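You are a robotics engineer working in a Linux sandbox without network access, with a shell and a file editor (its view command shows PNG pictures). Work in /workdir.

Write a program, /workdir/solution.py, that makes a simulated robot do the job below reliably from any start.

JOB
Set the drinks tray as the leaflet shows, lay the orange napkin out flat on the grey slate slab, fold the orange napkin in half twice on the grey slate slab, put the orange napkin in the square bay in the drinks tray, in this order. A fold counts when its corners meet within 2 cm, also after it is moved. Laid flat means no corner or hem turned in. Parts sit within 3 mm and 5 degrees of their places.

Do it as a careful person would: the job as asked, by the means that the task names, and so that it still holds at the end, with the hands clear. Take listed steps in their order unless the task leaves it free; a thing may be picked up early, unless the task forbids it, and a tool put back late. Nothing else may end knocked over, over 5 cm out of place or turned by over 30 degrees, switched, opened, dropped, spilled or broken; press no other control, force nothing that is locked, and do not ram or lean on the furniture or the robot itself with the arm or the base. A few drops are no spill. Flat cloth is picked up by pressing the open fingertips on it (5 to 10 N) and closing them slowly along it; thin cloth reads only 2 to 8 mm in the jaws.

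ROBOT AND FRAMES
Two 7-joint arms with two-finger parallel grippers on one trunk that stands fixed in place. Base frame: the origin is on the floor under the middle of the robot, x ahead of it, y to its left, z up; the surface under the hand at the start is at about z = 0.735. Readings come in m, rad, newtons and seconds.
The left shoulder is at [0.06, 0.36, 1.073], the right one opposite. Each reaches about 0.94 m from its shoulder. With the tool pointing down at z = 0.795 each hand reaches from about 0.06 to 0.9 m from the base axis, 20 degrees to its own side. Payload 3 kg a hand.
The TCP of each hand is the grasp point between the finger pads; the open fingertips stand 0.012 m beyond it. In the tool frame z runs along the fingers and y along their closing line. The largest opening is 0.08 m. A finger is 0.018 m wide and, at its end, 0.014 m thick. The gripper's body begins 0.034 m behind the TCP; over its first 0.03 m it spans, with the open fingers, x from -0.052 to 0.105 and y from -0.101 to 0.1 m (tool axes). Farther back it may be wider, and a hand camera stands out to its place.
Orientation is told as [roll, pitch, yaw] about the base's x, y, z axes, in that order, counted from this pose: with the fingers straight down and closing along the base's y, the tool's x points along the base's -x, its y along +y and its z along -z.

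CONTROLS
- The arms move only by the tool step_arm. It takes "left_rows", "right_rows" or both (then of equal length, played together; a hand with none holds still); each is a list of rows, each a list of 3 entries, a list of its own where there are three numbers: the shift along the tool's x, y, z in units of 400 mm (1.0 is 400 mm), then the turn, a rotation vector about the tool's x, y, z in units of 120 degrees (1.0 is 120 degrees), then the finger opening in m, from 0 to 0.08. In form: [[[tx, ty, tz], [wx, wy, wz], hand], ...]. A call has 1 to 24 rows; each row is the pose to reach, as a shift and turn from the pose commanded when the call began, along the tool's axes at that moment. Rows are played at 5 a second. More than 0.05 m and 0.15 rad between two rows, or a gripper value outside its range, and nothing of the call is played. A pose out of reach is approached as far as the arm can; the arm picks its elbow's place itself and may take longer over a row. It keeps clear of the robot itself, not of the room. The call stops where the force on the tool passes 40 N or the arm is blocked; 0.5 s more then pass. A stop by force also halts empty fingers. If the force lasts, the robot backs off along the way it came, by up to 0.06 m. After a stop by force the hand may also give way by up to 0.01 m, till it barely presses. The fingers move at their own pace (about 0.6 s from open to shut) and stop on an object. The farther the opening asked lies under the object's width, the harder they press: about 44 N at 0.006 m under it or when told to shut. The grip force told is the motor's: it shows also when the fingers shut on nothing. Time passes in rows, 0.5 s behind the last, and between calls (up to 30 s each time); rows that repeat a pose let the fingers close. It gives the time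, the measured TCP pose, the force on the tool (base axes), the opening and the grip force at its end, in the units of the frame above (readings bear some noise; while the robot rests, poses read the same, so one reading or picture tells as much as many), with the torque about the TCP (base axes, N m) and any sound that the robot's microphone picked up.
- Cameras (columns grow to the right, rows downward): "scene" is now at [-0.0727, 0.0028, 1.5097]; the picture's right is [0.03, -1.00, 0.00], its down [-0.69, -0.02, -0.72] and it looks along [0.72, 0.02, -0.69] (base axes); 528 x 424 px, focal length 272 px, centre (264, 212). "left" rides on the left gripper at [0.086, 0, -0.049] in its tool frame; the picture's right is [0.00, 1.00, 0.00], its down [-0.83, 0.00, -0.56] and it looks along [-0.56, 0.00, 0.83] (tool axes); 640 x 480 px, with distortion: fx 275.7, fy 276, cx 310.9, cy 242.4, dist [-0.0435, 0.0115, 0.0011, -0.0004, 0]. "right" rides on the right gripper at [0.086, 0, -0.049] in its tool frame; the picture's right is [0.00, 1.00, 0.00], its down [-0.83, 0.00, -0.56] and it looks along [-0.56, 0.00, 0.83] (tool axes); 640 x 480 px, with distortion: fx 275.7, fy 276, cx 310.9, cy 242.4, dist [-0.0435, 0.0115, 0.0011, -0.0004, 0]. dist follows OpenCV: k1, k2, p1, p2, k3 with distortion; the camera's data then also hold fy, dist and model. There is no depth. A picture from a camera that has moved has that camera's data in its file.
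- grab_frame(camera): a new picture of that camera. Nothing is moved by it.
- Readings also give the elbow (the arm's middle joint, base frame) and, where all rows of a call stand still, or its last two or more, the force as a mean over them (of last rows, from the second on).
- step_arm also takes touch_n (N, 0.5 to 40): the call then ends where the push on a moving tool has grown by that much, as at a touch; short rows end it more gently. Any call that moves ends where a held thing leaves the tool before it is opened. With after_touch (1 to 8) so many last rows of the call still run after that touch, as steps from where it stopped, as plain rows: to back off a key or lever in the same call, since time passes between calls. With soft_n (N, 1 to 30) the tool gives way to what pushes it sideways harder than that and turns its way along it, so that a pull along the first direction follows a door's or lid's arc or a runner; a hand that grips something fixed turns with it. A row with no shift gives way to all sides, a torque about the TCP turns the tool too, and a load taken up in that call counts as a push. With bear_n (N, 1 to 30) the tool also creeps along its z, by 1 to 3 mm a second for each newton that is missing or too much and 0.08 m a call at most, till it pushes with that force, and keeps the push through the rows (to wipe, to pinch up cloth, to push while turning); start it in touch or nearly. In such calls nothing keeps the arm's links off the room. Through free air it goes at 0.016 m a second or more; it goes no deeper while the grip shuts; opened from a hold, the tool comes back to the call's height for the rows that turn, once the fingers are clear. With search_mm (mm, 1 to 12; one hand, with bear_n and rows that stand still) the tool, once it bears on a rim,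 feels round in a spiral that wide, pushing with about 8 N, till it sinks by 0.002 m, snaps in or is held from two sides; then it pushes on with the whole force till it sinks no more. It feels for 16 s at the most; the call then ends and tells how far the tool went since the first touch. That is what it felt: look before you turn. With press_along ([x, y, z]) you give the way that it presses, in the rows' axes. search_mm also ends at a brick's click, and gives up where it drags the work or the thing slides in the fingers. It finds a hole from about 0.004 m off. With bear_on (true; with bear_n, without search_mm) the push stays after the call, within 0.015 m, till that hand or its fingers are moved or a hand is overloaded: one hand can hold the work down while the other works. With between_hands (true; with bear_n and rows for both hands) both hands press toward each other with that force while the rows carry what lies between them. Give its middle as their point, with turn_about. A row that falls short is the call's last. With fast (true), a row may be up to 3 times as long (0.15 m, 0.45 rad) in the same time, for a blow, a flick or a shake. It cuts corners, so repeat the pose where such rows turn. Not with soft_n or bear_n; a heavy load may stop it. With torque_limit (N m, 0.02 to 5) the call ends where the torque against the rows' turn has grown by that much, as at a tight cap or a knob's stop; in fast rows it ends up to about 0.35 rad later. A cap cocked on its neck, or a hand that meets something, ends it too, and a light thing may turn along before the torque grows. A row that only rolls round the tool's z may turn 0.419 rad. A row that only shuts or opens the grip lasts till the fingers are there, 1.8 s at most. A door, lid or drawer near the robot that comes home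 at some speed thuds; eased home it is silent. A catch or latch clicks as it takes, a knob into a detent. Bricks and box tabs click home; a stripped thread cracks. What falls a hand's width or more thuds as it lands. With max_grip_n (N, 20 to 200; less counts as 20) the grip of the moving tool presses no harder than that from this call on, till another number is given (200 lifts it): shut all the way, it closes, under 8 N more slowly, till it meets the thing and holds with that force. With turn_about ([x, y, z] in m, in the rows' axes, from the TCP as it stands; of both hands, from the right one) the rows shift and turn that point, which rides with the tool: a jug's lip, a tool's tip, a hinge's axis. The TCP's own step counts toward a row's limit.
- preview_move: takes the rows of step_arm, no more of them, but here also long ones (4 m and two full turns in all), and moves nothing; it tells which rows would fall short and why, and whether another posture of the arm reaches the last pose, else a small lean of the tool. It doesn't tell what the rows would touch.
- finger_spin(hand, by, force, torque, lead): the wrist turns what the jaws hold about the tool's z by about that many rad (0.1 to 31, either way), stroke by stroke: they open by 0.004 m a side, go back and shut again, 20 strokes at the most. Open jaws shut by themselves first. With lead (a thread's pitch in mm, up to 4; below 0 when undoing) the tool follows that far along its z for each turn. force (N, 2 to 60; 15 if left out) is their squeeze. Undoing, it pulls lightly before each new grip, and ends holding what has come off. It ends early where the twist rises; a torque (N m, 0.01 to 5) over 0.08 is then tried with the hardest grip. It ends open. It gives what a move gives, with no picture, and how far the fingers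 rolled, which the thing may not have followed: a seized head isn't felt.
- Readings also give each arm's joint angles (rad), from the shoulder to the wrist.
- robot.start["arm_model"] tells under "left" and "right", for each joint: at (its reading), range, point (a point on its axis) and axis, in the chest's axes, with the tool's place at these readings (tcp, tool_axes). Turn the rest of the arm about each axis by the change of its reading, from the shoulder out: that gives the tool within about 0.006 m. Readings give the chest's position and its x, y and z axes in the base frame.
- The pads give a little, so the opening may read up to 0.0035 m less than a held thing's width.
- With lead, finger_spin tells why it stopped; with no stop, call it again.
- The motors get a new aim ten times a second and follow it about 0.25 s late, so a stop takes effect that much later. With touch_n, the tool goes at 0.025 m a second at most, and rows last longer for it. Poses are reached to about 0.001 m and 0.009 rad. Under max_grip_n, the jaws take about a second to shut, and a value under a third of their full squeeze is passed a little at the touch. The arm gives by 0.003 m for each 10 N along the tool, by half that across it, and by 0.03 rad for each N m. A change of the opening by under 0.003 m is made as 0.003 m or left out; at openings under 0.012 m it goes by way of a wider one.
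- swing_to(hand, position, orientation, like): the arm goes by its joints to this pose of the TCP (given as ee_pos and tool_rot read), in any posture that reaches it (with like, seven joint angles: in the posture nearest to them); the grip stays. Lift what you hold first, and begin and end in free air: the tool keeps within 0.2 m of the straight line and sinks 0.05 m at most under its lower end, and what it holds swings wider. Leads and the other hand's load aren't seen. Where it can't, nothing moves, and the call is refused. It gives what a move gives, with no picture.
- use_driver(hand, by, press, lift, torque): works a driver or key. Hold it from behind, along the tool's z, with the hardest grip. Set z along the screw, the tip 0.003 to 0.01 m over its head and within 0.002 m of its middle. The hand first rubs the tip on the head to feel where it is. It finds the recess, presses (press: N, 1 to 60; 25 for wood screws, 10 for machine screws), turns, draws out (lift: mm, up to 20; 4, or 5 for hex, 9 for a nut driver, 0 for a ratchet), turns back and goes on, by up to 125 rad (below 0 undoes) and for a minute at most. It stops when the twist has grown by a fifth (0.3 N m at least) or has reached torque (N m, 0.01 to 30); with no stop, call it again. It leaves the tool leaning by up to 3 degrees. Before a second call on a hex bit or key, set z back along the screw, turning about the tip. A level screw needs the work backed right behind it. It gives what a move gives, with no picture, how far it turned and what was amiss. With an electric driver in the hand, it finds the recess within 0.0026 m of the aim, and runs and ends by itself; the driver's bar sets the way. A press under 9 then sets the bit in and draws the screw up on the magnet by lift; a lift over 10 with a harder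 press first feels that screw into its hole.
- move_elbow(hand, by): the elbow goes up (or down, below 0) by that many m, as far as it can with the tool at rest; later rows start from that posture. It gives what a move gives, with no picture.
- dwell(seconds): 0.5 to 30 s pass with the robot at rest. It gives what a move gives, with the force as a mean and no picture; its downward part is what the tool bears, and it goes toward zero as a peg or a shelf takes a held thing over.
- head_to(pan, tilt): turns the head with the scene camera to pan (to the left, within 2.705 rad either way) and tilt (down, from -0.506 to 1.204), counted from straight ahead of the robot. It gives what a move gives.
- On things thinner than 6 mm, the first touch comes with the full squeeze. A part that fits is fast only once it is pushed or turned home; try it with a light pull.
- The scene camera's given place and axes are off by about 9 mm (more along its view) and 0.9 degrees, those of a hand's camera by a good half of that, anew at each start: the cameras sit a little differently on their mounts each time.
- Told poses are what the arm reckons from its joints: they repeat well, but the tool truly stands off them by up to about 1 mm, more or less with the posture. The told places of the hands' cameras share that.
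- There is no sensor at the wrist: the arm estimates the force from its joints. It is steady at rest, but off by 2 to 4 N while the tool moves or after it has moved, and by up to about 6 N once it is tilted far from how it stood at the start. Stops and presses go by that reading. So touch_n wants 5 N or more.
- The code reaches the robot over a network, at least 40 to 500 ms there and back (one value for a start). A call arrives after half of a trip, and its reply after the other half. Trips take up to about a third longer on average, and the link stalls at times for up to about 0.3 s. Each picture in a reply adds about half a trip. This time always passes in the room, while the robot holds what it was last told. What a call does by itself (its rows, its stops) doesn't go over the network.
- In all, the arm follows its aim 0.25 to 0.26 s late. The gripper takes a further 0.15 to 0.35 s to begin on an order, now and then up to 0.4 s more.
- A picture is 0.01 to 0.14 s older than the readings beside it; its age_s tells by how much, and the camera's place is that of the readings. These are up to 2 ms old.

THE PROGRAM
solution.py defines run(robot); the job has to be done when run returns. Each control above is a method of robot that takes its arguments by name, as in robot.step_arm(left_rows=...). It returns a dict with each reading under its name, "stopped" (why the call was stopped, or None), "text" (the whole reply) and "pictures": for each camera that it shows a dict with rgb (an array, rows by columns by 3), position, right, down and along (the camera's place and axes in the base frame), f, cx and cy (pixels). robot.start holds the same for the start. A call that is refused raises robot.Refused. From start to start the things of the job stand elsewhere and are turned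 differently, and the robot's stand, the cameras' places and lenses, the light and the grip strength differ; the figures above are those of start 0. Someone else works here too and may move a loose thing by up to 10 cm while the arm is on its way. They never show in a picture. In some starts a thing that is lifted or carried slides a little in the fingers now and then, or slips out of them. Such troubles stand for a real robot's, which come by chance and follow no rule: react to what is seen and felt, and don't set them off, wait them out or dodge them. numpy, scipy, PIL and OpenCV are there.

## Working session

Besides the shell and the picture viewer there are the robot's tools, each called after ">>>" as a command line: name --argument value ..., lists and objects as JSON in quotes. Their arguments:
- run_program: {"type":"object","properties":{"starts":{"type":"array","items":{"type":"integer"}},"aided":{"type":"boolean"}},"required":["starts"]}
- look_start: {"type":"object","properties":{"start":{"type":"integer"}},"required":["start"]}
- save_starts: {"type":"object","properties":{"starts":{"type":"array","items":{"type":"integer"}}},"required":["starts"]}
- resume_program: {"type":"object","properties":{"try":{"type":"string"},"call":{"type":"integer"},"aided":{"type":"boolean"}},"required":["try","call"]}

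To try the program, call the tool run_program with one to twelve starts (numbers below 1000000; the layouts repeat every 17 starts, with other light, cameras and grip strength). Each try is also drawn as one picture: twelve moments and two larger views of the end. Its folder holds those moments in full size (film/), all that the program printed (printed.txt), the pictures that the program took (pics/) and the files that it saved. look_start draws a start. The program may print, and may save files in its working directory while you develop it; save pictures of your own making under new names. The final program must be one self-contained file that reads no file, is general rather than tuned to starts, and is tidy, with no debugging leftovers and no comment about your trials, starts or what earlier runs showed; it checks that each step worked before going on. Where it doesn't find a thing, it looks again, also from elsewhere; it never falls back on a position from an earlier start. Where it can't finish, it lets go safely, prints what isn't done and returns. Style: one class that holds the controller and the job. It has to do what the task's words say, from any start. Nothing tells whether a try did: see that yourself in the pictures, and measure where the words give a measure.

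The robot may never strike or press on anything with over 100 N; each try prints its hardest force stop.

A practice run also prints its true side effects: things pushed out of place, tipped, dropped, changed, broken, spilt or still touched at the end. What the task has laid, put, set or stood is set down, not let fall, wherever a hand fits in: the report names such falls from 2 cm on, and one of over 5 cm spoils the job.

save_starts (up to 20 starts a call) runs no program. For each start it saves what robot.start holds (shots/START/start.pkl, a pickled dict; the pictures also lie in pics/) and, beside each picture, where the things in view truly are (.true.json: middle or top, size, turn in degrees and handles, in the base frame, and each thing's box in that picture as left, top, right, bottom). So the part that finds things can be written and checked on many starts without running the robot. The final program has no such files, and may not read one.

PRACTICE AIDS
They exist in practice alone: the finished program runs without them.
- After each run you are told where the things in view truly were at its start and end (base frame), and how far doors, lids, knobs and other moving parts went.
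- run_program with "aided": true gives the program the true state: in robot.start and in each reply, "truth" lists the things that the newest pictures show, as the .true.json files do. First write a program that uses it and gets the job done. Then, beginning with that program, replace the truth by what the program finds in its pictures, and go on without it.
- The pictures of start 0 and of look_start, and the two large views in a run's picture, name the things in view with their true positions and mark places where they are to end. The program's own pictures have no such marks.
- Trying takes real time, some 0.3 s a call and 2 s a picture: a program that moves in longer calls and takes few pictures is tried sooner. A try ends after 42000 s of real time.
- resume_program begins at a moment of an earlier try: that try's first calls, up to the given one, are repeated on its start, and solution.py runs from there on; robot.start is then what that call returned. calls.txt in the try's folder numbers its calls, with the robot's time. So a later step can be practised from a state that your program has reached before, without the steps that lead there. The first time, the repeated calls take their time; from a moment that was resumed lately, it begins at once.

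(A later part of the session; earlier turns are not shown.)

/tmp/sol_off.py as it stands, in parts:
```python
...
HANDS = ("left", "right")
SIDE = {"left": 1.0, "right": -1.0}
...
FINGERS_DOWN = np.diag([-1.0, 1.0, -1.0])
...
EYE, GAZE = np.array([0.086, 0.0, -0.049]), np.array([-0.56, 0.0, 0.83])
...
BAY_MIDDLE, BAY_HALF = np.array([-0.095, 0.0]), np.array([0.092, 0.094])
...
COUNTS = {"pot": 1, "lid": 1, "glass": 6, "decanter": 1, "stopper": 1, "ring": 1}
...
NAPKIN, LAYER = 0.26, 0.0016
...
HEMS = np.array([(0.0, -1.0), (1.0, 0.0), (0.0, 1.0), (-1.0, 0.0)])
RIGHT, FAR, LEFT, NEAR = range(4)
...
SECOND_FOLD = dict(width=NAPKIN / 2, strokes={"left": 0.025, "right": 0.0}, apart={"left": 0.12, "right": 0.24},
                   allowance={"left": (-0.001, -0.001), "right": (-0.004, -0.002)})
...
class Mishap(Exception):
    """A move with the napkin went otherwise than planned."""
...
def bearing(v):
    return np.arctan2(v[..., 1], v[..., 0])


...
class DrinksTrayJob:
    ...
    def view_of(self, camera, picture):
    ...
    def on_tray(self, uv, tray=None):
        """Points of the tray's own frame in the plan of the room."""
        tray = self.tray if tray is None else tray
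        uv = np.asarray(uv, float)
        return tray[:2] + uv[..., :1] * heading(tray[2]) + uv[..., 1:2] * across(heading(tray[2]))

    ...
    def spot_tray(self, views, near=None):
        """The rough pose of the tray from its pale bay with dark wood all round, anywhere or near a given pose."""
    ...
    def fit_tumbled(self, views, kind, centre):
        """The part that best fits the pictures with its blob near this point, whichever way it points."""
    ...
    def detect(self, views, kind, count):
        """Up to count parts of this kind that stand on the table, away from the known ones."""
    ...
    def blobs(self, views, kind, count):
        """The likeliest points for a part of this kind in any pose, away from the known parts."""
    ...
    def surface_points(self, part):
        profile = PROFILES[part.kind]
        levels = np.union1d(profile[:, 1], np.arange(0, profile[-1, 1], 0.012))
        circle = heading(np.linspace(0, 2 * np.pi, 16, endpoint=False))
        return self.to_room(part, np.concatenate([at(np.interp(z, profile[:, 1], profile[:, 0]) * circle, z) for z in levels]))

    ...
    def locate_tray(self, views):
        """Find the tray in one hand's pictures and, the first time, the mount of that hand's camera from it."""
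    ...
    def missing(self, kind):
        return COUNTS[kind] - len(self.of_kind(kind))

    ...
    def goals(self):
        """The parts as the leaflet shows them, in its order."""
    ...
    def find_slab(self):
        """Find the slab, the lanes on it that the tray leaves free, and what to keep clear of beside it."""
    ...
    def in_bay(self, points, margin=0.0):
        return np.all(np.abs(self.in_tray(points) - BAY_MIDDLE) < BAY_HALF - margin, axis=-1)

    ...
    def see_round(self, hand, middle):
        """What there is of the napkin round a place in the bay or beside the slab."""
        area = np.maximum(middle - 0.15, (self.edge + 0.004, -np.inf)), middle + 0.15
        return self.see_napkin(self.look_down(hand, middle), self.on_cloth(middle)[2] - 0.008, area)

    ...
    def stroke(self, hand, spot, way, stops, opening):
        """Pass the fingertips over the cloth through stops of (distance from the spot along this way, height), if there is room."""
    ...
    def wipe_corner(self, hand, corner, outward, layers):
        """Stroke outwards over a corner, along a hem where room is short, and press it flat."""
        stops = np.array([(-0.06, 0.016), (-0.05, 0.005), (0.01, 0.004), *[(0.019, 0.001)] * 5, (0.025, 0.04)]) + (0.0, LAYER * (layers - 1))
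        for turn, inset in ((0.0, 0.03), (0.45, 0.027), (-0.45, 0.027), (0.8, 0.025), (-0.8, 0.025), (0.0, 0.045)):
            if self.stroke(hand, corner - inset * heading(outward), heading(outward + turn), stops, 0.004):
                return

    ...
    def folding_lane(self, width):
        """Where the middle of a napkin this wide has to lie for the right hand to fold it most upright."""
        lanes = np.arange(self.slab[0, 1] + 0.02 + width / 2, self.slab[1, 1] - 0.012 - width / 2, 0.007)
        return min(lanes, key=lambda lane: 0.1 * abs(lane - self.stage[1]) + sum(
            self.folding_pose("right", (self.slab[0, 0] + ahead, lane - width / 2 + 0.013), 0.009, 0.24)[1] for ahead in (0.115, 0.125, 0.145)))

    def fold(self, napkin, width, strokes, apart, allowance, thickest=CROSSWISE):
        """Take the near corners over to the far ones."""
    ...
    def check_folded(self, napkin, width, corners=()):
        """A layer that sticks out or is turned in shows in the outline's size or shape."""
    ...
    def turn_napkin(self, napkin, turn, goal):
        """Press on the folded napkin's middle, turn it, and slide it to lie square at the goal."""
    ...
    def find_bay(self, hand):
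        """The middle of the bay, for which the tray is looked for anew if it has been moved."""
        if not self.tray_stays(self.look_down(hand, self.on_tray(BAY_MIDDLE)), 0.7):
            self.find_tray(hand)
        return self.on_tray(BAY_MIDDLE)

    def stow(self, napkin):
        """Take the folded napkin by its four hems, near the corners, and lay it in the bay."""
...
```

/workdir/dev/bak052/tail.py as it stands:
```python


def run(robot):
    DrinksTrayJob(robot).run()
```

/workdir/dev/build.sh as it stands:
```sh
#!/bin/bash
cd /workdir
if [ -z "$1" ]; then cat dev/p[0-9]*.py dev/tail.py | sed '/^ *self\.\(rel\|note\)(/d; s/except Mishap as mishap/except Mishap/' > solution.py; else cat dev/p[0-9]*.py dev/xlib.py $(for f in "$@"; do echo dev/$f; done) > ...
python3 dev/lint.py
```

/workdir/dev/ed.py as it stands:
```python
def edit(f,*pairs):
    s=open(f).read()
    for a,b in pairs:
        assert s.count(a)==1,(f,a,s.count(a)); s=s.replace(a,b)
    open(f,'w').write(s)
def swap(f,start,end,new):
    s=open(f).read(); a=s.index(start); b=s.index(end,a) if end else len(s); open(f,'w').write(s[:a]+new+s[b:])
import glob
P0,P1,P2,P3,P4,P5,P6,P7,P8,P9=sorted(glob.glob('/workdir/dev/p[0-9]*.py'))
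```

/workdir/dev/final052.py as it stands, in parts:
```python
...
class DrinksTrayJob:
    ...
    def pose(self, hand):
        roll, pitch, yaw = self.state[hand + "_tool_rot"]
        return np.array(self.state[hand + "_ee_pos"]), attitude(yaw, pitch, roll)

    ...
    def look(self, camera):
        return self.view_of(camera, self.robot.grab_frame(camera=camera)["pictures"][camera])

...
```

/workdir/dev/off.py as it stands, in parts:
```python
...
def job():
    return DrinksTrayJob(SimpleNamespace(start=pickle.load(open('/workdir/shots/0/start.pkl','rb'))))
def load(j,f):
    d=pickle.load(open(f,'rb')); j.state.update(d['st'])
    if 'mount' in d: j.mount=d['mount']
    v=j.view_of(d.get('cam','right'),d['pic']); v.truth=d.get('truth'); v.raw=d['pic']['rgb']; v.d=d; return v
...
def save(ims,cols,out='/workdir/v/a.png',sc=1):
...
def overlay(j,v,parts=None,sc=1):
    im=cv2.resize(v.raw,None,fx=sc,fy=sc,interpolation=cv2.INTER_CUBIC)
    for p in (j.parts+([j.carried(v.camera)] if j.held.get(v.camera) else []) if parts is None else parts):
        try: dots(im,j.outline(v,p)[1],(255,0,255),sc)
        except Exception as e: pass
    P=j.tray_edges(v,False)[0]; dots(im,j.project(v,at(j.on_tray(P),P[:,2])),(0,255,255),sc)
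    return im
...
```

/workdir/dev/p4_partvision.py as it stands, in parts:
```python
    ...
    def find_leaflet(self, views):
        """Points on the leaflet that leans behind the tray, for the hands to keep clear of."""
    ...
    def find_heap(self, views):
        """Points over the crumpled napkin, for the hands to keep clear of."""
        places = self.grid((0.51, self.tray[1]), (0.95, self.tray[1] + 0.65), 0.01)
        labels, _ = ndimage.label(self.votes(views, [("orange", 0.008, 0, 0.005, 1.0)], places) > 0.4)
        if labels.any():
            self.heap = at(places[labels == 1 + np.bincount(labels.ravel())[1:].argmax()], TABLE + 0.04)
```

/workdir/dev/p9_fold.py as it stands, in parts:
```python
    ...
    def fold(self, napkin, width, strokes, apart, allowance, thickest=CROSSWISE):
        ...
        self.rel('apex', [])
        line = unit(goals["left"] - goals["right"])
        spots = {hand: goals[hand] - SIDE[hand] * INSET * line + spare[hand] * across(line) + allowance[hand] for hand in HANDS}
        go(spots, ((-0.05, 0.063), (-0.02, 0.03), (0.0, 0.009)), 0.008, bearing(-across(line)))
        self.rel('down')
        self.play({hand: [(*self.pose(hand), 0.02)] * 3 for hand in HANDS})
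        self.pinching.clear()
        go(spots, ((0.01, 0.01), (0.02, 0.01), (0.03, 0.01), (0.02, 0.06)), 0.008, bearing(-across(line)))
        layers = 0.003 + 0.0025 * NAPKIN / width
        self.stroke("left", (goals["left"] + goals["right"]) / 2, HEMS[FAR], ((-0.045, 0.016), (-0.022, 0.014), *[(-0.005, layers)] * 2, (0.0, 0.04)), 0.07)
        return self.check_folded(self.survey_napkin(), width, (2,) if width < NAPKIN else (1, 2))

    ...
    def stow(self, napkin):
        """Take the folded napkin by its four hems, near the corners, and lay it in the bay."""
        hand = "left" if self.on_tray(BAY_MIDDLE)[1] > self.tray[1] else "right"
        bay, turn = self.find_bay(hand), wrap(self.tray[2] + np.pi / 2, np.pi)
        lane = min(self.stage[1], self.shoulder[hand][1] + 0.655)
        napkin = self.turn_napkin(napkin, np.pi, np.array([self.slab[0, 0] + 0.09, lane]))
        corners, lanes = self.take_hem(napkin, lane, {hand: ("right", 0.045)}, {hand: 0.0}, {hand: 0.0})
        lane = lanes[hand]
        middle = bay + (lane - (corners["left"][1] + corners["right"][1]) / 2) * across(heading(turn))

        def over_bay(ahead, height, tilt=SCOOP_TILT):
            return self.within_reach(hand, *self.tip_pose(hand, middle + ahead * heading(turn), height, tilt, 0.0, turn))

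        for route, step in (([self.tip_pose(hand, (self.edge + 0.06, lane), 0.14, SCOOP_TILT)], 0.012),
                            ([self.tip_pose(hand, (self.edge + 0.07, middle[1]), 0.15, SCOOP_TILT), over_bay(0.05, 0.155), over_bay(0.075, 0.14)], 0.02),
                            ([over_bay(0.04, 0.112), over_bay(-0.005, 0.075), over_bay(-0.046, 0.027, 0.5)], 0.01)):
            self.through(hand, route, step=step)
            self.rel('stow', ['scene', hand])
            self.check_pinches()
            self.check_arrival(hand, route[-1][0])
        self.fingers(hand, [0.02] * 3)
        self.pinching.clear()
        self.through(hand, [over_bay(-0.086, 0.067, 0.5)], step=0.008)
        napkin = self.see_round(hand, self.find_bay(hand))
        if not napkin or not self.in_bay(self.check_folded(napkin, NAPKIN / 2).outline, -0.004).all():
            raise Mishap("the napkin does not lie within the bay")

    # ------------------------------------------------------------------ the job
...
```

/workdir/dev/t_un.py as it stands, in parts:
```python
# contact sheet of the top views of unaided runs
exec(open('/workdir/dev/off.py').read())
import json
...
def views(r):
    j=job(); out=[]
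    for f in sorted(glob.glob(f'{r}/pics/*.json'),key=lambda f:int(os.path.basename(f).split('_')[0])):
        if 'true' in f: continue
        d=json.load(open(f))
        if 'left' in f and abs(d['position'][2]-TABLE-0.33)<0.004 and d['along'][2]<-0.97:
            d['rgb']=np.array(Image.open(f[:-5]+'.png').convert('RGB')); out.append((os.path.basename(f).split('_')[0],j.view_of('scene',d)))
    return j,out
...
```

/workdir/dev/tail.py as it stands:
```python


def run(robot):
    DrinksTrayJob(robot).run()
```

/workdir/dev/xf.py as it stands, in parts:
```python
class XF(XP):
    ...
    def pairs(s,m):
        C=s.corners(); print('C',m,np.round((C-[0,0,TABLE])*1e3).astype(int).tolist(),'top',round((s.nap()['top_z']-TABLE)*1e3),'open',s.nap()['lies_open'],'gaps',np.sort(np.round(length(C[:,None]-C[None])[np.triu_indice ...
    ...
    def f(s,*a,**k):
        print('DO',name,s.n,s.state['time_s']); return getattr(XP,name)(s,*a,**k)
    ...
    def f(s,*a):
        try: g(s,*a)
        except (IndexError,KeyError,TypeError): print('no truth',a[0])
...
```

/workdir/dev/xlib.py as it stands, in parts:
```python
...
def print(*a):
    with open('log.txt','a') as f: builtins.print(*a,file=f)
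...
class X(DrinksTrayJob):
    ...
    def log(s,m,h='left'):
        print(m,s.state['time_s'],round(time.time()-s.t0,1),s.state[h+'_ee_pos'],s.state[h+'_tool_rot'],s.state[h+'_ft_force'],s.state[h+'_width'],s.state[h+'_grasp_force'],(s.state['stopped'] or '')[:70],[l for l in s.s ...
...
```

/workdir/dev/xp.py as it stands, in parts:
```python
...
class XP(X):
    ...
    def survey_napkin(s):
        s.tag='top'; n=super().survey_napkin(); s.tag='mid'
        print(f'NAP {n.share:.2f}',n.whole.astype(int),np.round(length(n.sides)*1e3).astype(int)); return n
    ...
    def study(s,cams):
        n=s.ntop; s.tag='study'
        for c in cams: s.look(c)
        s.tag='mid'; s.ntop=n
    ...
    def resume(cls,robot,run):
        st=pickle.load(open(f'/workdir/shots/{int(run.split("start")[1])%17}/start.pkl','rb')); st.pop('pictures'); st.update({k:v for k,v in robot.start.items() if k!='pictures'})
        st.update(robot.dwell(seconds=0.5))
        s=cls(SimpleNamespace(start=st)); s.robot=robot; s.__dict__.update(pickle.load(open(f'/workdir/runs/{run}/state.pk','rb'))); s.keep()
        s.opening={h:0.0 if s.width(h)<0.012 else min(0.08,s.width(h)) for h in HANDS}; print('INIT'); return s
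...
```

View /workdir/v/a.png

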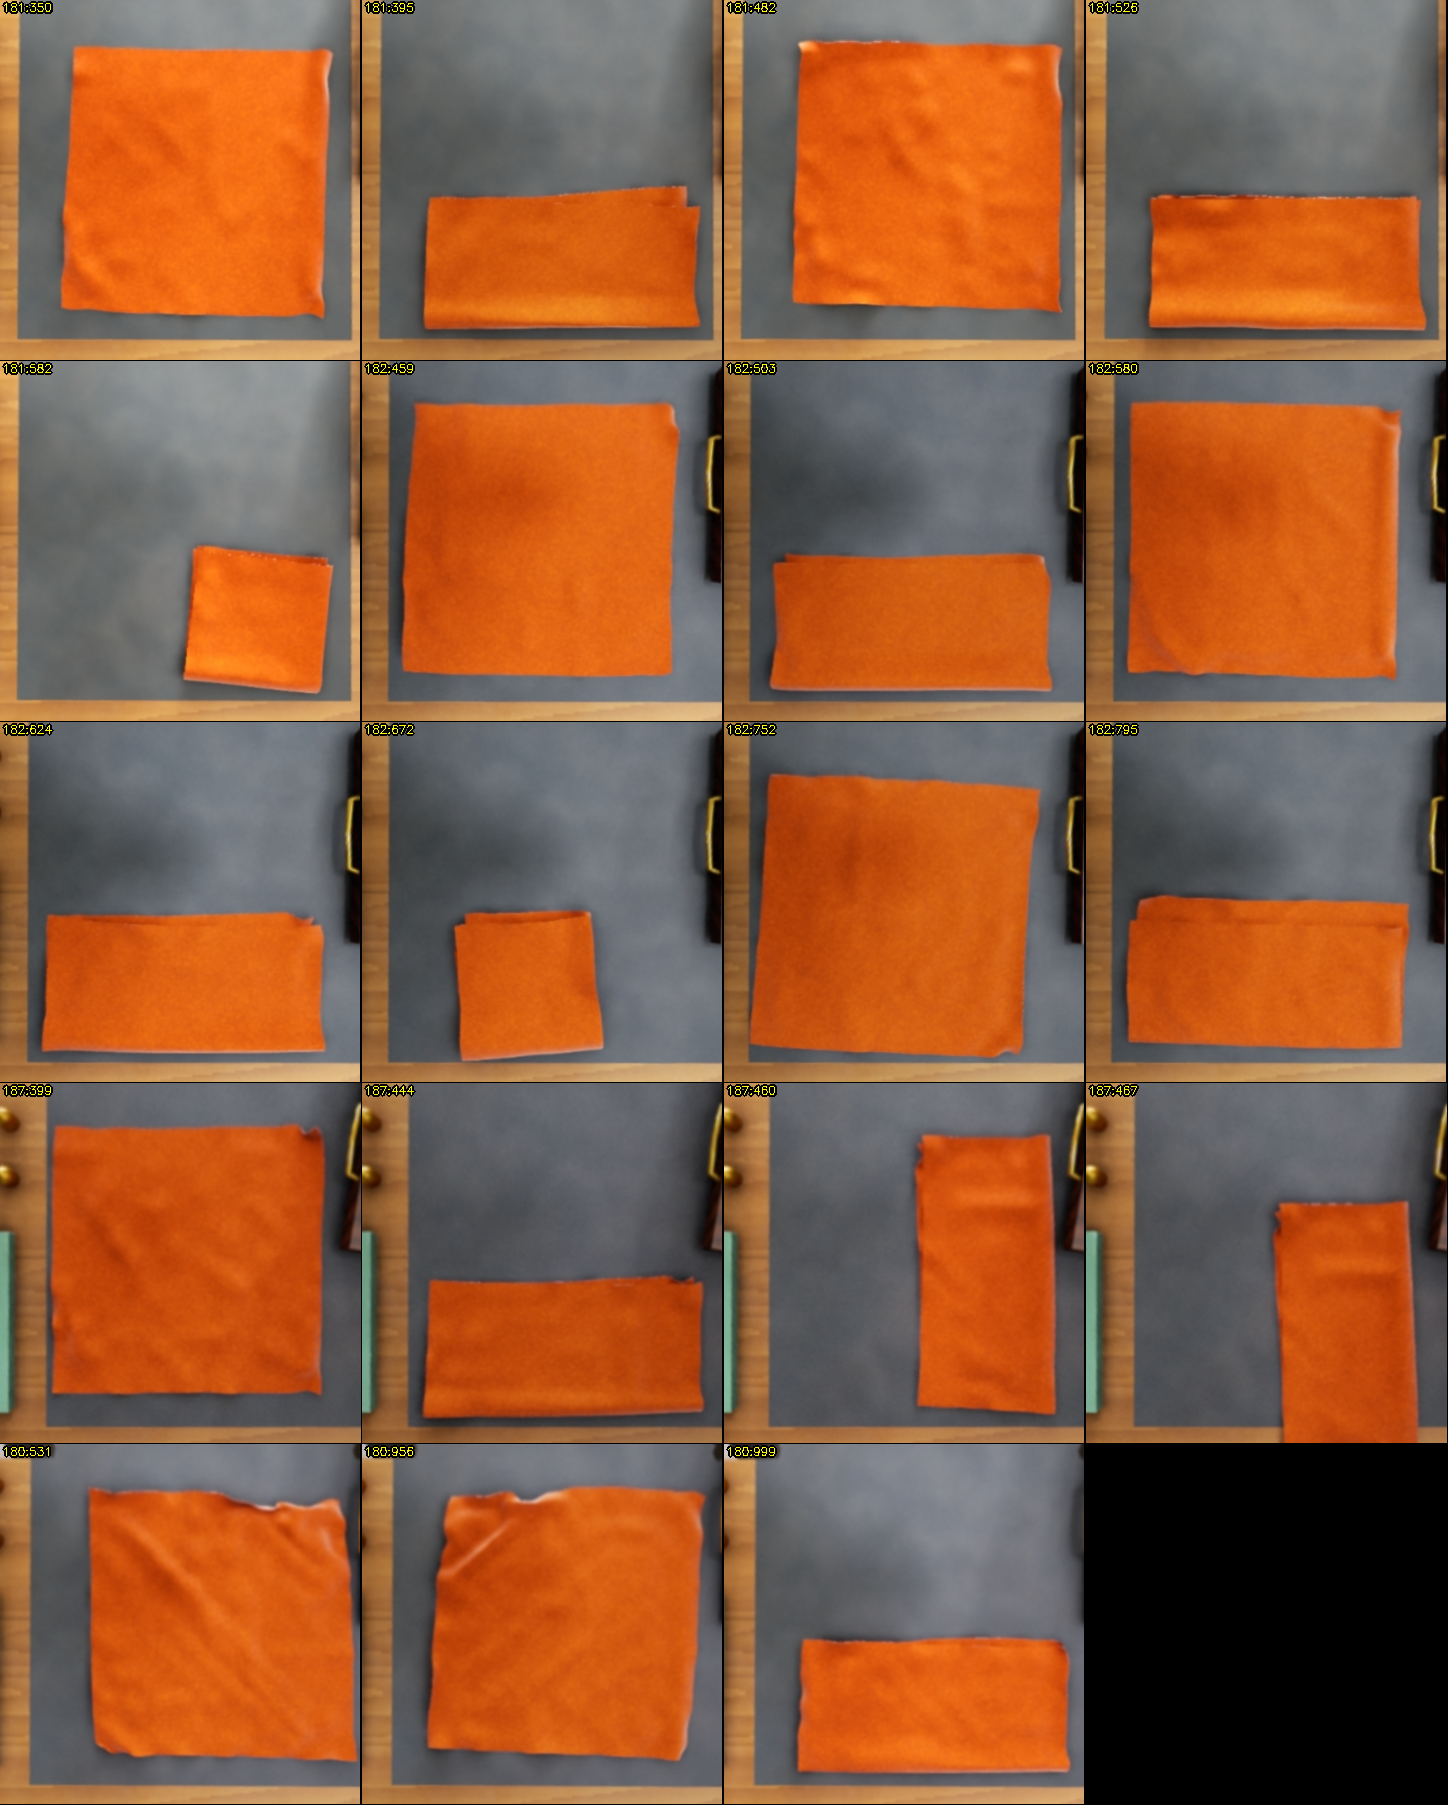

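```bash
cd /workdir; python3 - <<'E'
exec(open('/workdir/dev/ed.py').read())
edit(P9,('''        layers = 0.003 + 0.0025 * NAPKIN / width
        self.stroke("left", (goals["left"] + goals["right"]) / 2, HEMS[FAR], ((-0.045, 0.016), (-0.022, 0.014), *[(-0.005, layers)] * 2, (0.0, 0.04)), 0.07)
''','''        layers = 2 * NAPKIN / width
        stops = (-0.045, 0.016), (-0.022, 0.014), *[(-0.005, 0.002 + LAYER * layers)] * 2, (0.0, 0.04)
        self.stroke("left", (goals["left"] + goals["right"]) / 2, HEMS[FAR], stops, 0.07)
        for hand in HANDS[:1] if width < NAPKIN else HANDS:
            self.wipe_corner("left", goals[hand], 0.6 * SIDE[hand], layers)
'''),
('''        napkin = self.see_round(hand, self.find_bay(hand))
        if not napkin or not self.in_bay(self.check_folded(napkin, NAPKIN / 2).outline, -0.004).all():
            raise Mishap("the napkin does not lie within the bay")
''','''        napkin = self.check_stowed(hand, self.find_bay(hand))
        self.wipe_corner(hand, napkin.points[0], bearing(napkin.points[0] - napkin.points[2]), 4)
        self.check_stowed(hand, self.on_tray(BAY_MIDDLE))

    def check_stowed(self, hand, bay):
        napkin = self.see_round(hand, bay)
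        if not napkin or not self.in_bay(napkin.outline, -0.004).all():
            raise Mishap("the napkin does not lie within the bay")
        return self.check_folded(napkin, NAPKIN / 2)
'''))
E
cat > dev/un.py <<'E'
# rebuild the job's state from the pictures of an unaided run
exec(open('/workdir/dev/off.py').read())
import json
from PIL import Image
def files(r): return sorted([f for f in glob.glob(f'/workdir/runs/{r}/pics/*.json') if 'true' not in f],key=lambda f:int(os.path.basename(f).split('_')[0]))
def num(f): return int(os.path.basename(f).split('_')[0])
def uview(j,f,gap=0.08):
    d=json.load(open(f)); d['rgb']=np.array(Image.open(f[:-5]+'.png').convert('RGB')); cam=f[:-5].split('_')[-1]
    if cam in HANDS:
        y,dn,al=(np.array(d[k]) for k in('right','down','along')); A=Rotation.from_matrix(np.column_stack([-0.56*al-0.83*dn,y,0.83*al-0.56*dn])).as_matrix()
        j.state[cam+'_ee_pos']=np.array(d['position'])-A@EYE; j.state[cam+'_tool_rot']=Rotation.from_matrix(A@FINGERS_DOWN).as_euler('xyz'); j.state[cam+'_width']=gap
    v=j.view_of(cam,d); v.raw=d['rgb']; v.n=num(f); return v
def pick(j,r,ns,gap=0.08): return [uview(j,f,gap) for f in files(r) if num(f) in ns]
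def first(r):
    j=job(); F=[f for f in files(r) if num(f)>0]
    j.tray=j.spot_tray([uview(j,f'/workdir/runs/{r}/pics/000_scene.json')])
    L=[uview(j,f) for f in F[:7]]; assert j.locate_tray(L)
    R=[uview(j,f) for f in F[7:15]]; assert j.locate_tray(R)
    vs=L[2:]+R[2:]; j.find_leaflet(vs); j.find_heap(vs); return j,vs
def call_of(r,n):
    g=[int(l.split()[0]) for l in open(f'/workdir/runs/{r}/calls.txt') if 'grab_frame' in l]; return g[[num(f) for f in files(r) if num(f)>0].index(n)]
E
cat > /tmp/c.py <<'E'
exec(open('/workdir/dev/un.py').read())
r='052_start181'; j,vs=first(r); j.parts=j.goals()
v=pick(j,r,[275])[0]; j.view_from_above=lambda s:v; j.find_slab(); print(j.tray,j.slab,j.lanes,j.mount)
pickle.dump({k:getattr(j,k) for k in ('mount','white','tray','parts','leaflet','heap','slab','stage','lanes')},open(f'/workdir/runs/{r}/state.pk','wb'))
print([(n,call_of(r,n)) for n in (482,526,582,622)])
E
python3 /tmp/c.py; sed -n 100,245p dev/p4_partvision.py
```

```text
[ 0.7869 -0.0658 -1.6364] [[0.5395 0.1482]
 [0.898  0.4802]] [0.1555 0.4802] {'left': array([-0.0015, -0.0031, -0.0008, -0.0094,  0.0051, -0.0022]), 'right': array([ 0.005 ,  0.0024, -0.0088,  0.002 , -0.0011, -0.0073]), 'scene': array([0., 0., 0., 0., 0., 0.])}
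[(482, 430), (526, 472), (582, 526), (622, 564)]
    @staticmethod
    def middle(part):
        return part.foot + part.axis * PROFILES[part.kind][-1, 1] / 2

    @staticmethod
    def pivoting(part, centre, about):
        """The freedom to turn about a line, scaled to the way made 4 cm from it."""
        return np.append(np.cross(about, part.foot - centre), np.cross(about, part.axis)) / 0.04

    def outline_terms(self, view, free, part, freedoms, above):
        points, pixels, normals = self.outline(view, part)
        keep = self.in_sight(view, pixels, free) & (points[:, 2] >= above)
        points, pixels, normals = points[keep], pixels[keep], normals[keep]
        nudged = [self.project(view, self.to_room(self.shifted(part, freedoms, 1e-4 * e), points)) for e in np.eye(len(freedoms))]
        return pixels, normals, np.sum((nudged - pixels) * normals, axis=-1).T / 1e-4

    def shift_onto_edges(self, views, masks, part, span, freedoms, above=0.0):
        """The best of a grid of moves by up to span along each freedom."""
        steps = np.linspace(-span, span, 21 if len(freedoms) < 3 else 13)
        trials = np.array(list(itertools.product(steps, repeat=len(freedoms))))
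        merit, count = -1e-3 * length(trials), 20
        for view, free in zip(views, masks):
            pixels, normals, slopes = self.outline_terms(view, free, part, freedoms, above)
            if len(pixels):
                moves = np.round(2 * slopes @ trials.T).astype(int)
                most = np.abs(moves).max() + 4
                strength = self.edge_strength(view, pixels, normals, np.arange(-most, most + 1) / 2)
                strength = ndimage.maximum_filter1d(strength, 1 + int(2 * np.median(length(slopes)) * (steps[1] - steps[0])), axis=1)
                merit += np.take_along_axis(strength / (strength + 12.0), moves + most, axis=1).sum(axis=0)
                count += len(pixels)
        part = self.shifted(part, freedoms, trials[merit.argmax()])
        part.quality = merit.max() / count
        return part

    def snap_to_edges(self, views, masks, part, reach, freedoms, above=0.0):
        """One least-squares step toward the edges within reach; the quality is the share of the outline on an edge."""
        normal, pull, agree = np.eye(len(freedoms)) / 0.002 ** 2, np.zeros(len(freedoms)), np.zeros(0)
        for view, free in zip(views, masks):
            pixels, normals, slopes = self.outline_terms(view, free, part, freedoms, above)
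            if len(pixels):
                found, clear = self.find_edges(view, pixels, normals, reach, free=free)
                gaps = np.sum((found - pixels) * normals, axis=1)
                weights = clear / (1 + (gaps / (0.35 * reach)) ** 2)
                normal += slopes.T @ (slopes * weights[:, None])
                pull += slopes.T @ (weights * gaps)
                agree = np.append(agree, (np.abs(gaps) < 1.3) & (clear > 0.1))
        part = self.shifted(part, freedoms, np.linalg.solve(normal, pull))
        part.quality = agree.sum() / max(len(agree), 20)
        return part

    def fit_part(self, views, part, span, freedoms=SLIDING, above=0.0):
        """The part moved by up to span along each freedom to where its outline meets the pictures' edges."""
        masks = [self.unhidden(view, part) for view in views]
        part = self.shift_onto_edges(views, masks, part, span, freedoms, above)
        for reach in (4, 2, 2, 2) if len(freedoms) > 2 and span > 0.004 else (2, 2, 2):
            part = self.snap_to_edges(views, masks, part, reach, freedoms, above)
        return part

    def colour_vote(self, views, part):
        """How much of the part's colour the pictures show where it is taken to be."""
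        colour, height, radius = BLOBS[part.kind]
        ball = part.foot + height * part.axis + 0.8 * radius * unit(self.grid((-2, -2, -2), (3, 3, 3), 1).reshape(-1, 3))
        votes = np.concatenate([self.sample(self.colour_maps(view)[colour], pixels)[self.in_sight(view, pixels)]
                                for view in views for pixels in [self.project(view, ball)]])
        return votes.sum() / max(len(votes), 1)

    def fit_tumbled(self, views, kind, centre):
        """The part that best fits the pictures with its blob near this point, whichever way it points."""
        _, height, radius = BLOBS[kind]
        masks = [self.unhidden(view, self.part(kind, centre)) for view in views]
        axes = np.concatenate([at(np.sin(tilt) * heading(np.arange(0, 6.28, step)), np.cos(tilt)) for tilt, step in np.radians(TUMBLES)])
        rough = [self.shift_onto_edges(views, masks, self.part(kind, centre - height * axis, axis), 0.006 + radius / 3, FLOATING) for axis in axes]
        fits = []
        for part in sorted(rough, key=lambda part: -part.quality)[:20]:
            for reach in (6, 4, 4, 3, 2, 2, 2):
                tilts = [self.pivoting(part, self.middle(part), about) for about in rotation(swing(UP, part.axis)).T[:2]]
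                part = self.snap_to_edges(views, masks, part, reach, np.vstack([FLOATING, tilts]))
            part.vote = self.colour_vote(views, part)
            fits.append(part)
        return max(fits, key=lambda part: part.quality + 0.2 * part.vote)

    def search_area(self):
        return self.grid((0.46, self.tray[1] - 0.56), (1.08, self.tray[1] + 0.42), 0.003)

    def detect(self, views, kind, count):
        """Up to count parts of this kind that stand on the table, away from the known ones."""
        places = self.search_area()
        score = self.votes(views, MARKS[kind], places)
        score[np.all(np.abs(self.in_tray(places)) < TRAY_HALF + 0.008, axis=-1)] = 0
        radius = PROFILES[kind][:, 0].max()
        for other in self.parts:
            if {kind, other.kind} != {"stopper", "ring"}:
                score[length(places - other.foot[:2]) < radius + PROFILES[other.kind][:, 0].max() - 0.006] = 0
        found = []
        while len(found) < count + 2 and score.max() > 0.2:
            best = np.unravel_index(score.argmax(), score.shape)
            part = self.fit_part(views, self.part(kind, at(places[best], TABLE)), 0.007)
            part.vote = score[best]
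            found.append(part)
            score[length(places - places[best]) < 1.7 * radius] = 0
        found = [part for part in found if part.quality > 0.55 and part.vote > 0.45]
        return sorted(found, key=lambda part: -part.vote * part.quality)[:count]

    def blobs(self, views, kind, count):
        """The likeliest points for a part of this kind in any pose, away from the known parts."""
        colour, _, radius = BLOBS[kind]
        places, heights = self.search_area(), radius + np.array([0.003, 0.014, 0.025])
        far = PROFILES[kind].max() / 2 + 0.018
        score = np.array([self.votes(views, [(colour, z, 0, radius, 1.0), (colour, z, far, far + 0.01, -1.0)], places) for z in heights])
        for point in self.leaflet[self.leaflet[:, 2] <= TABLE]:
            score[:, (places[..., 0] > point[0]) & (np.abs(places[..., 1] - point[1]) < 0.01)] = 0
        for other in self.parts:
            score[:, length(places - self.middle(other)[:2]) < PROFILES[other.kind][:, 0].max() + (0.012 if other.kind != "ring" else -1)] = 0
        found = []
        while len(found) < count and score.max() > 0.1:
            level, *best = np.unravel_index(score.argmax(), score.shape)
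            found.append(at(places[tuple(best)], TABLE + heights[level]))
            score[:, length(places - found[-1][:2]) < far] = 0
        return found

    def find_leaflet(self, views):
        """Points on the leaflet that leans behind the tray, for the hands to keep clear of."""
        places = self.grid((self.tray[0], self.tray[1] - 0.4), (1.1, self.tray[1] + 0.4), 0.004)
        pale, count = np.zeros(places.shape[:2]), np.zeros(places.shape[:2])
        for view in views:
            colours, seen = self.plan_view(view, at(places, TABLE))
            red, yellow, light = self.tones(view, colours)
            pale += seen & (red < 0.07) & (yellow < 0.08) & (light > -0.45)
            count += seen
        paper = (pale > 0.7 * count) & (count > 1) & np.any(np.abs(self.in_tray(places)) > TRAY_HALF + 0.005, axis=-1)
        paper = ndimage.binary_opening(paper, np.ones((2, 8)))
        columns = np.flatnonzero(paper.any(axis=0))
        if len(columns) > 20:
            foot = places[paper.argmax(axis=0)[columns], columns]
            foot = foot[np.abs(foot[:, 0] - np.percentile(foot[:, 0], 30)) < 0.025]
            y = foot[0, 1] + np.arange(-0.01, LEAFLET_WIDTH + 0.02, 0.015)
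            x = np.polyval(np.polyfit(foot[:, 1], foot[:, 0], 1), y) - 0.004
            self.leaflet = np.concatenate([at(np.c_[x + 0.4 * rise, y], TABLE + rise) for rise in np.arange(0, 0.28, 0.02)])

    def find_heap(self, views):
        """Points over the crumpled napkin, for the hands to keep clear of."""
        places = self.grid((0.51, self.tray[1]), (0.95, self.tray[1] + 0.65), 0.01)
        labels, _ = ndimage.label(self.votes(views, [("orange", 0.008, 0, 0.005, 1.0)], places) > 0.4)
        if labels.any():
            self.heap = at(places[labels == 1 + np.bincount(labels.ravel())[1:].argmax()], TABLE + 0.04)
```

```bash
cd /workdir; cat > dev/x22.py <<'E'
class XQ(XF):
    def tipinfo(s,m,hand='left'):
        s.study([hand]); s.pairs(m)
    def wipe_corner(s,h,c,o,l):
        s.tipinfo('before',h); super().wipe_corner(h,c,o,l); s.log('wiped',h); s.tipinfo('wiped',h)
@guarded
def run(robot):
    s=XQ.resume(robot,'052_start181'); s.steps_done=2
    n=s.survey_napkin()
    s.wipe_corner('left',n.points[2],0.6,2)
    s.wipe_corner('left',n.points[1],-0.6,2)
    n=s.survey_napkin()
    n=s.turn_napkin(n,np.pi/2,np.array([s.slab[0,0]+0.15,s.folding_lane(NAPKIN/2)]))
    n=s.fold(n,**SECOND_FOLD)
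    s.stow(n)
    print('END')
E
dev/build.sh xp.py xf.py x22.py
```

```text
UNUSED {'run'}
```

>>> resume_program --try "052_start181" --call 472 --aided true

```text
start 181: the program ran to its end; ended at 1575 s after 127 calls; force stops 0; side effects: none; picture: runs/056_start181/film.png
truly, at the start (base frame, m): walnut drinks tray middle [0.787, -0.067, 0.746], turned -94.0 degrees; walnut wine decanter middle [0.807, -0.332, 0.799], turned -94.0 degrees; amber glass stopper middle [0.735, -0.323, 0.754], turned -86.0 degrees; green liqueur glass middle [0.598, 0.119, 0.762], turned -100.0 degrees; green liqueur glass middle [0.607, 0.017, 0.762], turned 115.0 degrees; green liqueur glass middle [0.534, 0.018, 0.762], turned 168.0 degrees; green liqueur glass middle [0.569, -0.131, 0.762], turned 104.0 degrees; green liqueur glass middle [0.534, -0.219, 0.762], turned -2.0 degrees; green liqueur glass middle [0.604, -0.21, 0.762], turned -153.0 degrees; yellow olive pot middle [0.67, -0.368, 0.759], turned -89.0 degrees; yellow pot lid middle [0.58, -0.338, 0.75], turned -36.0 degrees; orange napkin middle [0.685, 0.237, 0.75], its own corners [[0.693, 0.295, 0.736], [0.732, 0.222, 0.738], [0.739, 0.235, 0.761], [0.588, 0.304, 0.736]], 30% lying open; grey slate slab top [0.72, 0.313, 0.735], turned 0.0 degrees; square bay in the drinks tray top [0.793, 0.028, 0.743], turned -94.0 degrees; wooden stopper ring middle [0.735, -0.323, 0.743], turned -86.0 degrees
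truly, at the end (base frame, m): walnut drinks tray middle [0.787, -0.067, 0.746], turned -94.0 degrees; walnut wine decanter middle [0.831, -0.106, 0.807], turned -72.0 degrees; amber glass stopper middle [0.831, -0.106, 0.875], turned -3.0 degrees; green liqueur glass middle [0.779, -0.173, 0.77], turned -130.0 degrees; green liqueur glass middle [0.844, -0.178, 0.77], turned 137.0 degrees; green liqueur glass middle [0.711, -0.225, 0.77], turned 131.0 degrees; green liqueur glass middle [0.775, -0.229, 0.77], turned 81.0 degrees; green liqueur glass middle [0.715, -0.169, 0.77], turned -25.0 degrees; green liqueur glass middle [0.839, -0.233, 0.77], turned -152.0 degrees; yellow olive pot middle [0.733, -0.099, 0.767], turned -100.0 degrees; yellow pot lid middle [0.733, -0.099, 0.799], turned -48.0 degrees; orange napkin middle [0.783, 0.022, 0.746], its own corners [[0.707, -0.03, 0.744], [0.712, -0.037, 0.744], [0.713, -0.027, 0.753], [0.711, -0.025, 0.747]], 27% lying open; grey slate slab top [0.72, 0.313, 0.735], turned 0.0 degrees; square bay in the drinks tray top [0.793, 0.028, 0.743], turned -94.0 degrees; leaflet middle [1.056, -0.055, 0.868], turned -88.0 degrees; wooden stopper ring middle [0.735, -0.323, 0.743], turned -86.0 degrees
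```

```bash
cd /workdir; grep "^C \|^wiped\|MISHAP\|CRASH\|^DO\|^NOTE\|Error\|^END\|^REL" runs/056_start181/log.txt | cut -c1-150
```

```text
C 1 [[677, 159, 1], [682, 163, 2], [683, 426, 1], [685, 420, 12]] top 15 open 0.51 gaps [  6  13 257 261 263 267]
C before [[677, 159, 1], [682, 163, 2], [683, 426, 1], [685, 420, 12]] top 15 open 0.51 gaps [  6  13 257 261 263 267]
wiped 1231.1 2115.0 [0.6815, 0.421, 0.7885] [0.002, -0.002, 0.595] [-2.0, 0.3, 0.6] 0.004 0.0  []
C wiped [[677, 159, 1], [682, 163, 2], [686, 427, 1], [688, 421, 7]] top 15 open 0.51 gaps [  6   9 258 262 264 268]
C before [[677, 159, 1], [682, 163, 2], [686, 427, 1], [688, 421, 7]] top 15 open 0.51 gaps [  6   9 258 262 264 268]
wiped 1242.8 2135.5 [0.6772, 0.1677, 0.7889] [-0.002, -0.002, -0.604] [-0.6, 0.5, -0.5] 0.004 0.1  []
C wiped [[678, 157, 1], [683, 161, 2], [686, 427, 1], [688, 421, 7]] top 14 open 0.51 gaps [  6   9 260 264 266 270]
C 6 [[678, 157, 1], [683, 161, 2], [686, 427, 1], [688, 421, 7]] top 14 open 0.51 gaps [  6   9 260 264 266 270]
DO turn_napkin 6 1248.1
C 7 [[828, 369, 1], [825, 375, 2], [559, 384, 1], [565, 385, 7]] top 15 open 0.51 gaps [  7   9 260 264 266 269]
C 8 [[820, 308, 1], [817, 314, 2], [554, 303, 1], [561, 303, 7]] top 15 open 0.5 gaps [  7   9 256 259 263 266]
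DO fold 8 1293.3
DO draw_hem 8 1293.3
C 9 [[758, 297, 1], [755, 304, 2], [488, 299, -4], [494, 298, 4]] top 15 open 0.51 gaps [  8  10 261 264 267 270]
NOTE [0.4869 0.4944] 0.509999999999999
REL shut left 2.4 [[9, -1, 21], [8, 1, 18]]
REL shut right 2.2 []
REL apex left 2.2 [[9, -1, 23], [8, 0, 17]]
REL apex right 2.2 []
REL down left 2.2 [[15, 30, -7], [23, 24, -6], [9, 0, 22], [9, 1, 18]]
REL down right 2.2 []
C before [[672, 318, 1], [666, 325, 2], [670, 314, 11], [669, 313, 6]] top 16 open 0.27 gaps [ 5  8  9 11 13 15]
wiped 1429.1 2552.0 [0.6641, 0.3176, 0.7915] [0.003, 0.0, 0.598] [-0.2, 0.4, 0.7] 0.0029 0.0  []
C wiped [[672, 318, 1], [666, 325, 2], [670, 314, 10], [669, 313, 6]] top 16 open 0.27 gaps [ 4  8  9 10 13 14]
C 16 [[672, 318, 1], [666, 325, 2], [670, 314, 10], [669, 313, 6]] top 16 open 0.27 gaps [ 4  8  9 10 13 14]
NOTE [-0.008   0.0148 -0.0012] 0.0106 [np.float64(0.0116)]
DO stow 16 1434.4
DO turn_napkin 17 1438.9
C 18 [[556, 256, 1], [562, 248, 2], [560, 260, 11], [561, 261, 6]] top 15 open 0.26 gaps [ 5  9 10 11 14 15]
DO draw_hem 18 1463.8
C 19 [[491, 252, -14], [499, 246, -15], [486, 256, 3], [488, 257, -2]] top 13 open 0.26 gaps [ 5 10 13 18 20 24]
NOTE [0.4882 0.4908] 0.509999999999999
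REL shut left 3.4 [[-37, -5, 27], [-41, -10, 20], [-33, 10, 25], [-33, 1, 23]]
REL stow left 3.2 [[-37, -6, 27], [-43, -8, 19], [-33, 9, 25], [-33, 0, 24]]
REL stow left 3.2 [[-37, -5, 26], [-43, -8, 18], [-34, 10, 25], [-33, 1, 24]]
REL stow left 3.4 [[-36, -6, 27], [-41, -12, 19], [-34, 9, 25], [-33, 1, 24]]
C bay [[707, -30, 9], [712, -37, 9], [713, -27, 18], [711, -25, 12]] top 24 open 0.27 gaps [ 7  7  9 11 12 13]
NOTE [-0.0009  0.0012 -0.0089] 0.0112 []
C before [[707, -30, 9], [712, -37, 9], [713, -27, 18], [711, -25, 12]] top 24 open 0.27 gaps [ 7  7  9 11 12 13]
wiped 1567.7 2955.7 [0.729, -0.0423, 0.8037] [0.0, -0.302, -1.663] [-0.5, 0.3, 0.0] 0.0038 0.1  []
C wiped [[707, -30, 9], [712, -37, 9], [713, -27, 18], [711, -25, 12]] top 24 open 0.27 gaps [ 7  7  9 11 12 13]
C bay [[707, -30, 9], [712, -37, 9], [713, -27, 18], [711, -25, 12]] top 24 open 0.27 gaps [ 7  7  9 11 12 13]
NOTE [-0.0009  0.0011 -0.0089] 0.0121 []
END
```

```bash
cd /workdir; cat > dev/x23.py <<'E'
class XQ(XF):
    def tipinfo(s,m,hand='left'):
        s.study([hand]); s.pairs(m)
    def stroke(s,h,spot,way,stops,o):
        r=super().stroke(h,spot,way,stops,o); print('STROKE',r,spot,bearing(way)); return r
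    def wipe_corner(s,h,c,o,l):
        s.tipinfo('before',h); super().wipe_corner(h,c,o,l); s.log('wiped',h); s.tipinfo('wiped',h)
@guarded
def run(robot):
    s=XQ.resume(robot,'052_start181'); s.steps_done=3
    n=s.check_stowed('left',s.on_tray(BAY_MIDDLE)); print('PTS',n.points.ravel())
    s.wipe_corner('left',n.points[0],bearing(n.points[0]-n.points[2]),4)
    n=s.check_stowed('left',s.on_tray(BAY_MIDDLE))
    s.wipe_corner('left',n.points[0]+(0,0.008),np.pi,3)
    n=s.check_stowed('left',s.on_tray(BAY_MIDDLE))
    print('END')
E
dev/build.sh xp.py xf.py x23.py
```

```text
UNUSED {'run'}
```

>>> resume_program --try "052_start181" --call 564 --aided true

```text
start 181: the program ran to its end; ended at 1493 s after 3 calls; force stops 0; side effects: none; picture: runs/057_start181/film.png
truly, at the start (base frame, m): walnut drinks tray middle [0.787, -0.067, 0.746], turned -94.0 degrees; walnut wine decanter middle [0.807, -0.332, 0.799], turned -94.0 degrees; amber glass stopper middle [0.735, -0.323, 0.754], turned -86.0 degrees; green liqueur glass middle [0.598, 0.119, 0.762], turned -100.0 degrees; green liqueur glass middle [0.607, 0.017, 0.762], turned 115.0 degrees; green liqueur glass middle [0.534, 0.018, 0.762], turned 168.0 degrees; green liqueur glass middle [0.569, -0.131, 0.762], turned 104.0 degrees; green liqueur glass middle [0.534, -0.219, 0.762], turned -2.0 degrees; green liqueur glass middle [0.604, -0.21, 0.762], turned -153.0 degrees; yellow olive pot middle [0.67, -0.368, 0.759], turned -89.0 degrees; yellow pot lid middle [0.58, -0.338, 0.75], turned -36.0 degrees; orange napkin middle [0.685, 0.237, 0.75], its own corners [[0.693, 0.295, 0.736], [0.732, 0.222, 0.738], [0.739, 0.235, 0.761], [0.588, 0.304, 0.736]],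 30% lying open; grey slate slab top [0.72, 0.313, 0.735], turned 0.0 degrees; square bay in the drinks tray top [0.793, 0.028, 0.743], turned -94.0 degrees; wooden stopper ring middle [0.735, -0.323, 0.743], turned -86.0 degrees
truly, at the end (base frame, m): walnut drinks tray middle [0.787, -0.067, 0.746], turned -94.0 degrees; walnut wine decanter middle [0.831, -0.106, 0.807], turned -72.0 degrees; amber glass stopper middle [0.831, -0.106, 0.875], turned -3.0 degrees; green liqueur glass middle [0.779, -0.173, 0.77], turned -130.0 degrees; green liqueur glass middle [0.844, -0.178, 0.77], turned 137.0 degrees; green liqueur glass middle [0.711, -0.225, 0.77], turned 131.0 degrees; green liqueur glass middle [0.775, -0.229, 0.77], turned 81.0 degrees; green liqueur glass middle [0.715, -0.169, 0.77], turned -25.0 degrees; green liqueur glass middle [0.839, -0.233, 0.77], turned -152.0 degrees; yellow olive pot middle [0.733, -0.099, 0.767], turned -100.0 degrees; yellow pot lid middle [0.733, -0.099, 0.799], turned -48.0 degrees; orange napkin middle [0.791, 0.012, 0.748], its own corners [[0.748, -0.061, 0.744], [0.758, -0.062, 0.743], [0.716, -0.016, 0.754], [0.713, -0.02, 0.746]], 29% lying open; grey slate slab top [0.72, 0.313, 0.735], turned 0.0 degrees; square bay in the drinks tray top [0.793, 0.028, 0.743], turned -94.0 degrees; leaflet middle [1.056, -0.055, 0.868], turned -88.0 degrees; wooden stopper ring middle [0.735, -0.323, 0.743], turned -86.0 degrees
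```

```bash
cd /workdir; grep "^C \|^wiped\|MISHAP\|CRASH\|^DO\|^NOTE\|Error\|^END\|^STROKE\|^PTS" runs/057_start181/log.txt | cut -c1-150
```

```text
C bay [[748, -61, 9], [758, -62, 8], [716, -16, 19], [713, -20, 11]] top 31 open 0.29 gaps [ 9 10 54 56 62 63]
NOTE [ 0.0226  0.0049 -0.0133] 0.0337 []
CRASH Traceback (most recent call last):
```

```bash
cd /workdir; cat > /tmp/c.py <<'E'
exec(open('/workdir/dev/un.py').read())
r='052_start178'; j,vs=first(r); print(j.tray); pickle.dump({k:getattr(j,k) for k in ('mount','white','tray','parts','leaflet','heap','slab','stage','lanes')},open(f'/workdir/runs/{r}/state.pk','wb'))
print(j.leaflet[:30:6])
sv=pick(j,r,[65,67,70,72,75,82,84,87,89,91,94])
for k in COUNTS: j.parts+=j.detect(sv,k,j.missing(k))
print([(p.kind,p.foot[:2].round(3)) for p in j.parts])
B=j.blobs(sv,'decanter',3); print(B)
ims=[]
for ns in ([97,99,101],[357,359,361]):
    V=pick(j,r,ns)
    for c in (B[0],B[0]+[0,0,.015],B[0]+[0,0,.03],B[0]+[0,0,.045]):
        p=j.fit_tumbled(V,'decanter',c); print(ns,c,p.foot,p.axis,round(p.quality,2),round(p.vote,2),'low',j.surface_points(p)[:,2].min())
        if c is B[0] or p.quality>best.quality: best=p
    ims+=[overlay(j,v,[best]) for v in V]
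save(ims,3,sc=0.8)
pickle.dump((j.parts,best),open('/tmp/p178.pk','wb'))
E
python3 /tmp/c.py
```

```text
[ 0.7916  0.0058 -1.5299]
[[ 0.9214 -0.2482  0.735 ]
 [ 0.9322 -0.1582  0.735 ]
 [ 0.9431 -0.0682  0.735 ]
 [ 0.9539  0.0218  0.735 ]
 [ 0.9648  0.1118  0.735 ]]
[('pot', array([ 0.77 , -0.267])), ('lid', array([ 0.691, -0.272])), ('glass', array([0.6  , 0.005])), ('glass', array([ 0.627, -0.076])), ('glass', array([ 0.554, -0.261])), ('glass', array([0.525, 0.055])), ('glass', array([ 0.549, -0.09 ])), ('glass', array([0.595, 0.098])), ('stopper', array([ 0.616, -0.216])), ('ring', array([ 0.737, -0.341]))]
[array([ 0.868 , -0.1912,  0.784 ]), array([0.481 , 0.1178, 0.773 ]), array([0.598 , 0.1778, 0.762 ])]
[97, 99, 101] [ 0.868  -0.1912  0.784 ] [ 0.8619 -0.2442  0.758 ] [0.1986 0.8942 0.4013] 0.48 0.87 low 0.7338434215802789
[97, 99, 101] [ 0.868  -0.1912  0.799 ] [ 0.8657 -0.2389  0.7608] [-0.0232  0.7395  0.6727] 0.44 0.88 low 0.7412250974998931
[97, 99, 101] [ 0.868  -0.1912  0.814 ] [ 0.8534 -0.1606  0.8317] [ 0.2237 -0.6501 -0.7262] 0.4 0.81 low 0.7285445257001415
[97, 99, 101] [ 0.868  -0.1912  0.829 ] [ 0.899  -0.1592  0.835 ] [-0.4583 -0.7994 -0.3885] 0.35 0.68 low 0.7716776455539824
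[357, 359, 361] [ 0.868  -0.1912  0.784 ] [ 0.8619 -0.2455  0.7559] [0.1963 0.8913 0.4086] 0.49 0.87 low 0.7318323691597702
[357, 359, 361] [ 0.868  -0.1912  0.799 ] [ 0.8664 -0.2379  0.7558] [-0.0366  0.7245  0.6883] 0.45 0.89 low 0.7365544825137634
[357, 359, 361] [ 0.868  -0.1912  0.814 ] [ 0.8519 -0.1633  0.8298] [ 0.2283 -0.6551 -0.7202] 0.39 0.83 low 0.7273373942986894
[357, 359, 361] [ 0.868  -0.1912  0.829 ] [ 0.8763 -0.1617  0.8555] [-0.0762 -0.6864 -0.7232] 0.33 0.67 low 0.7527010093251811
```

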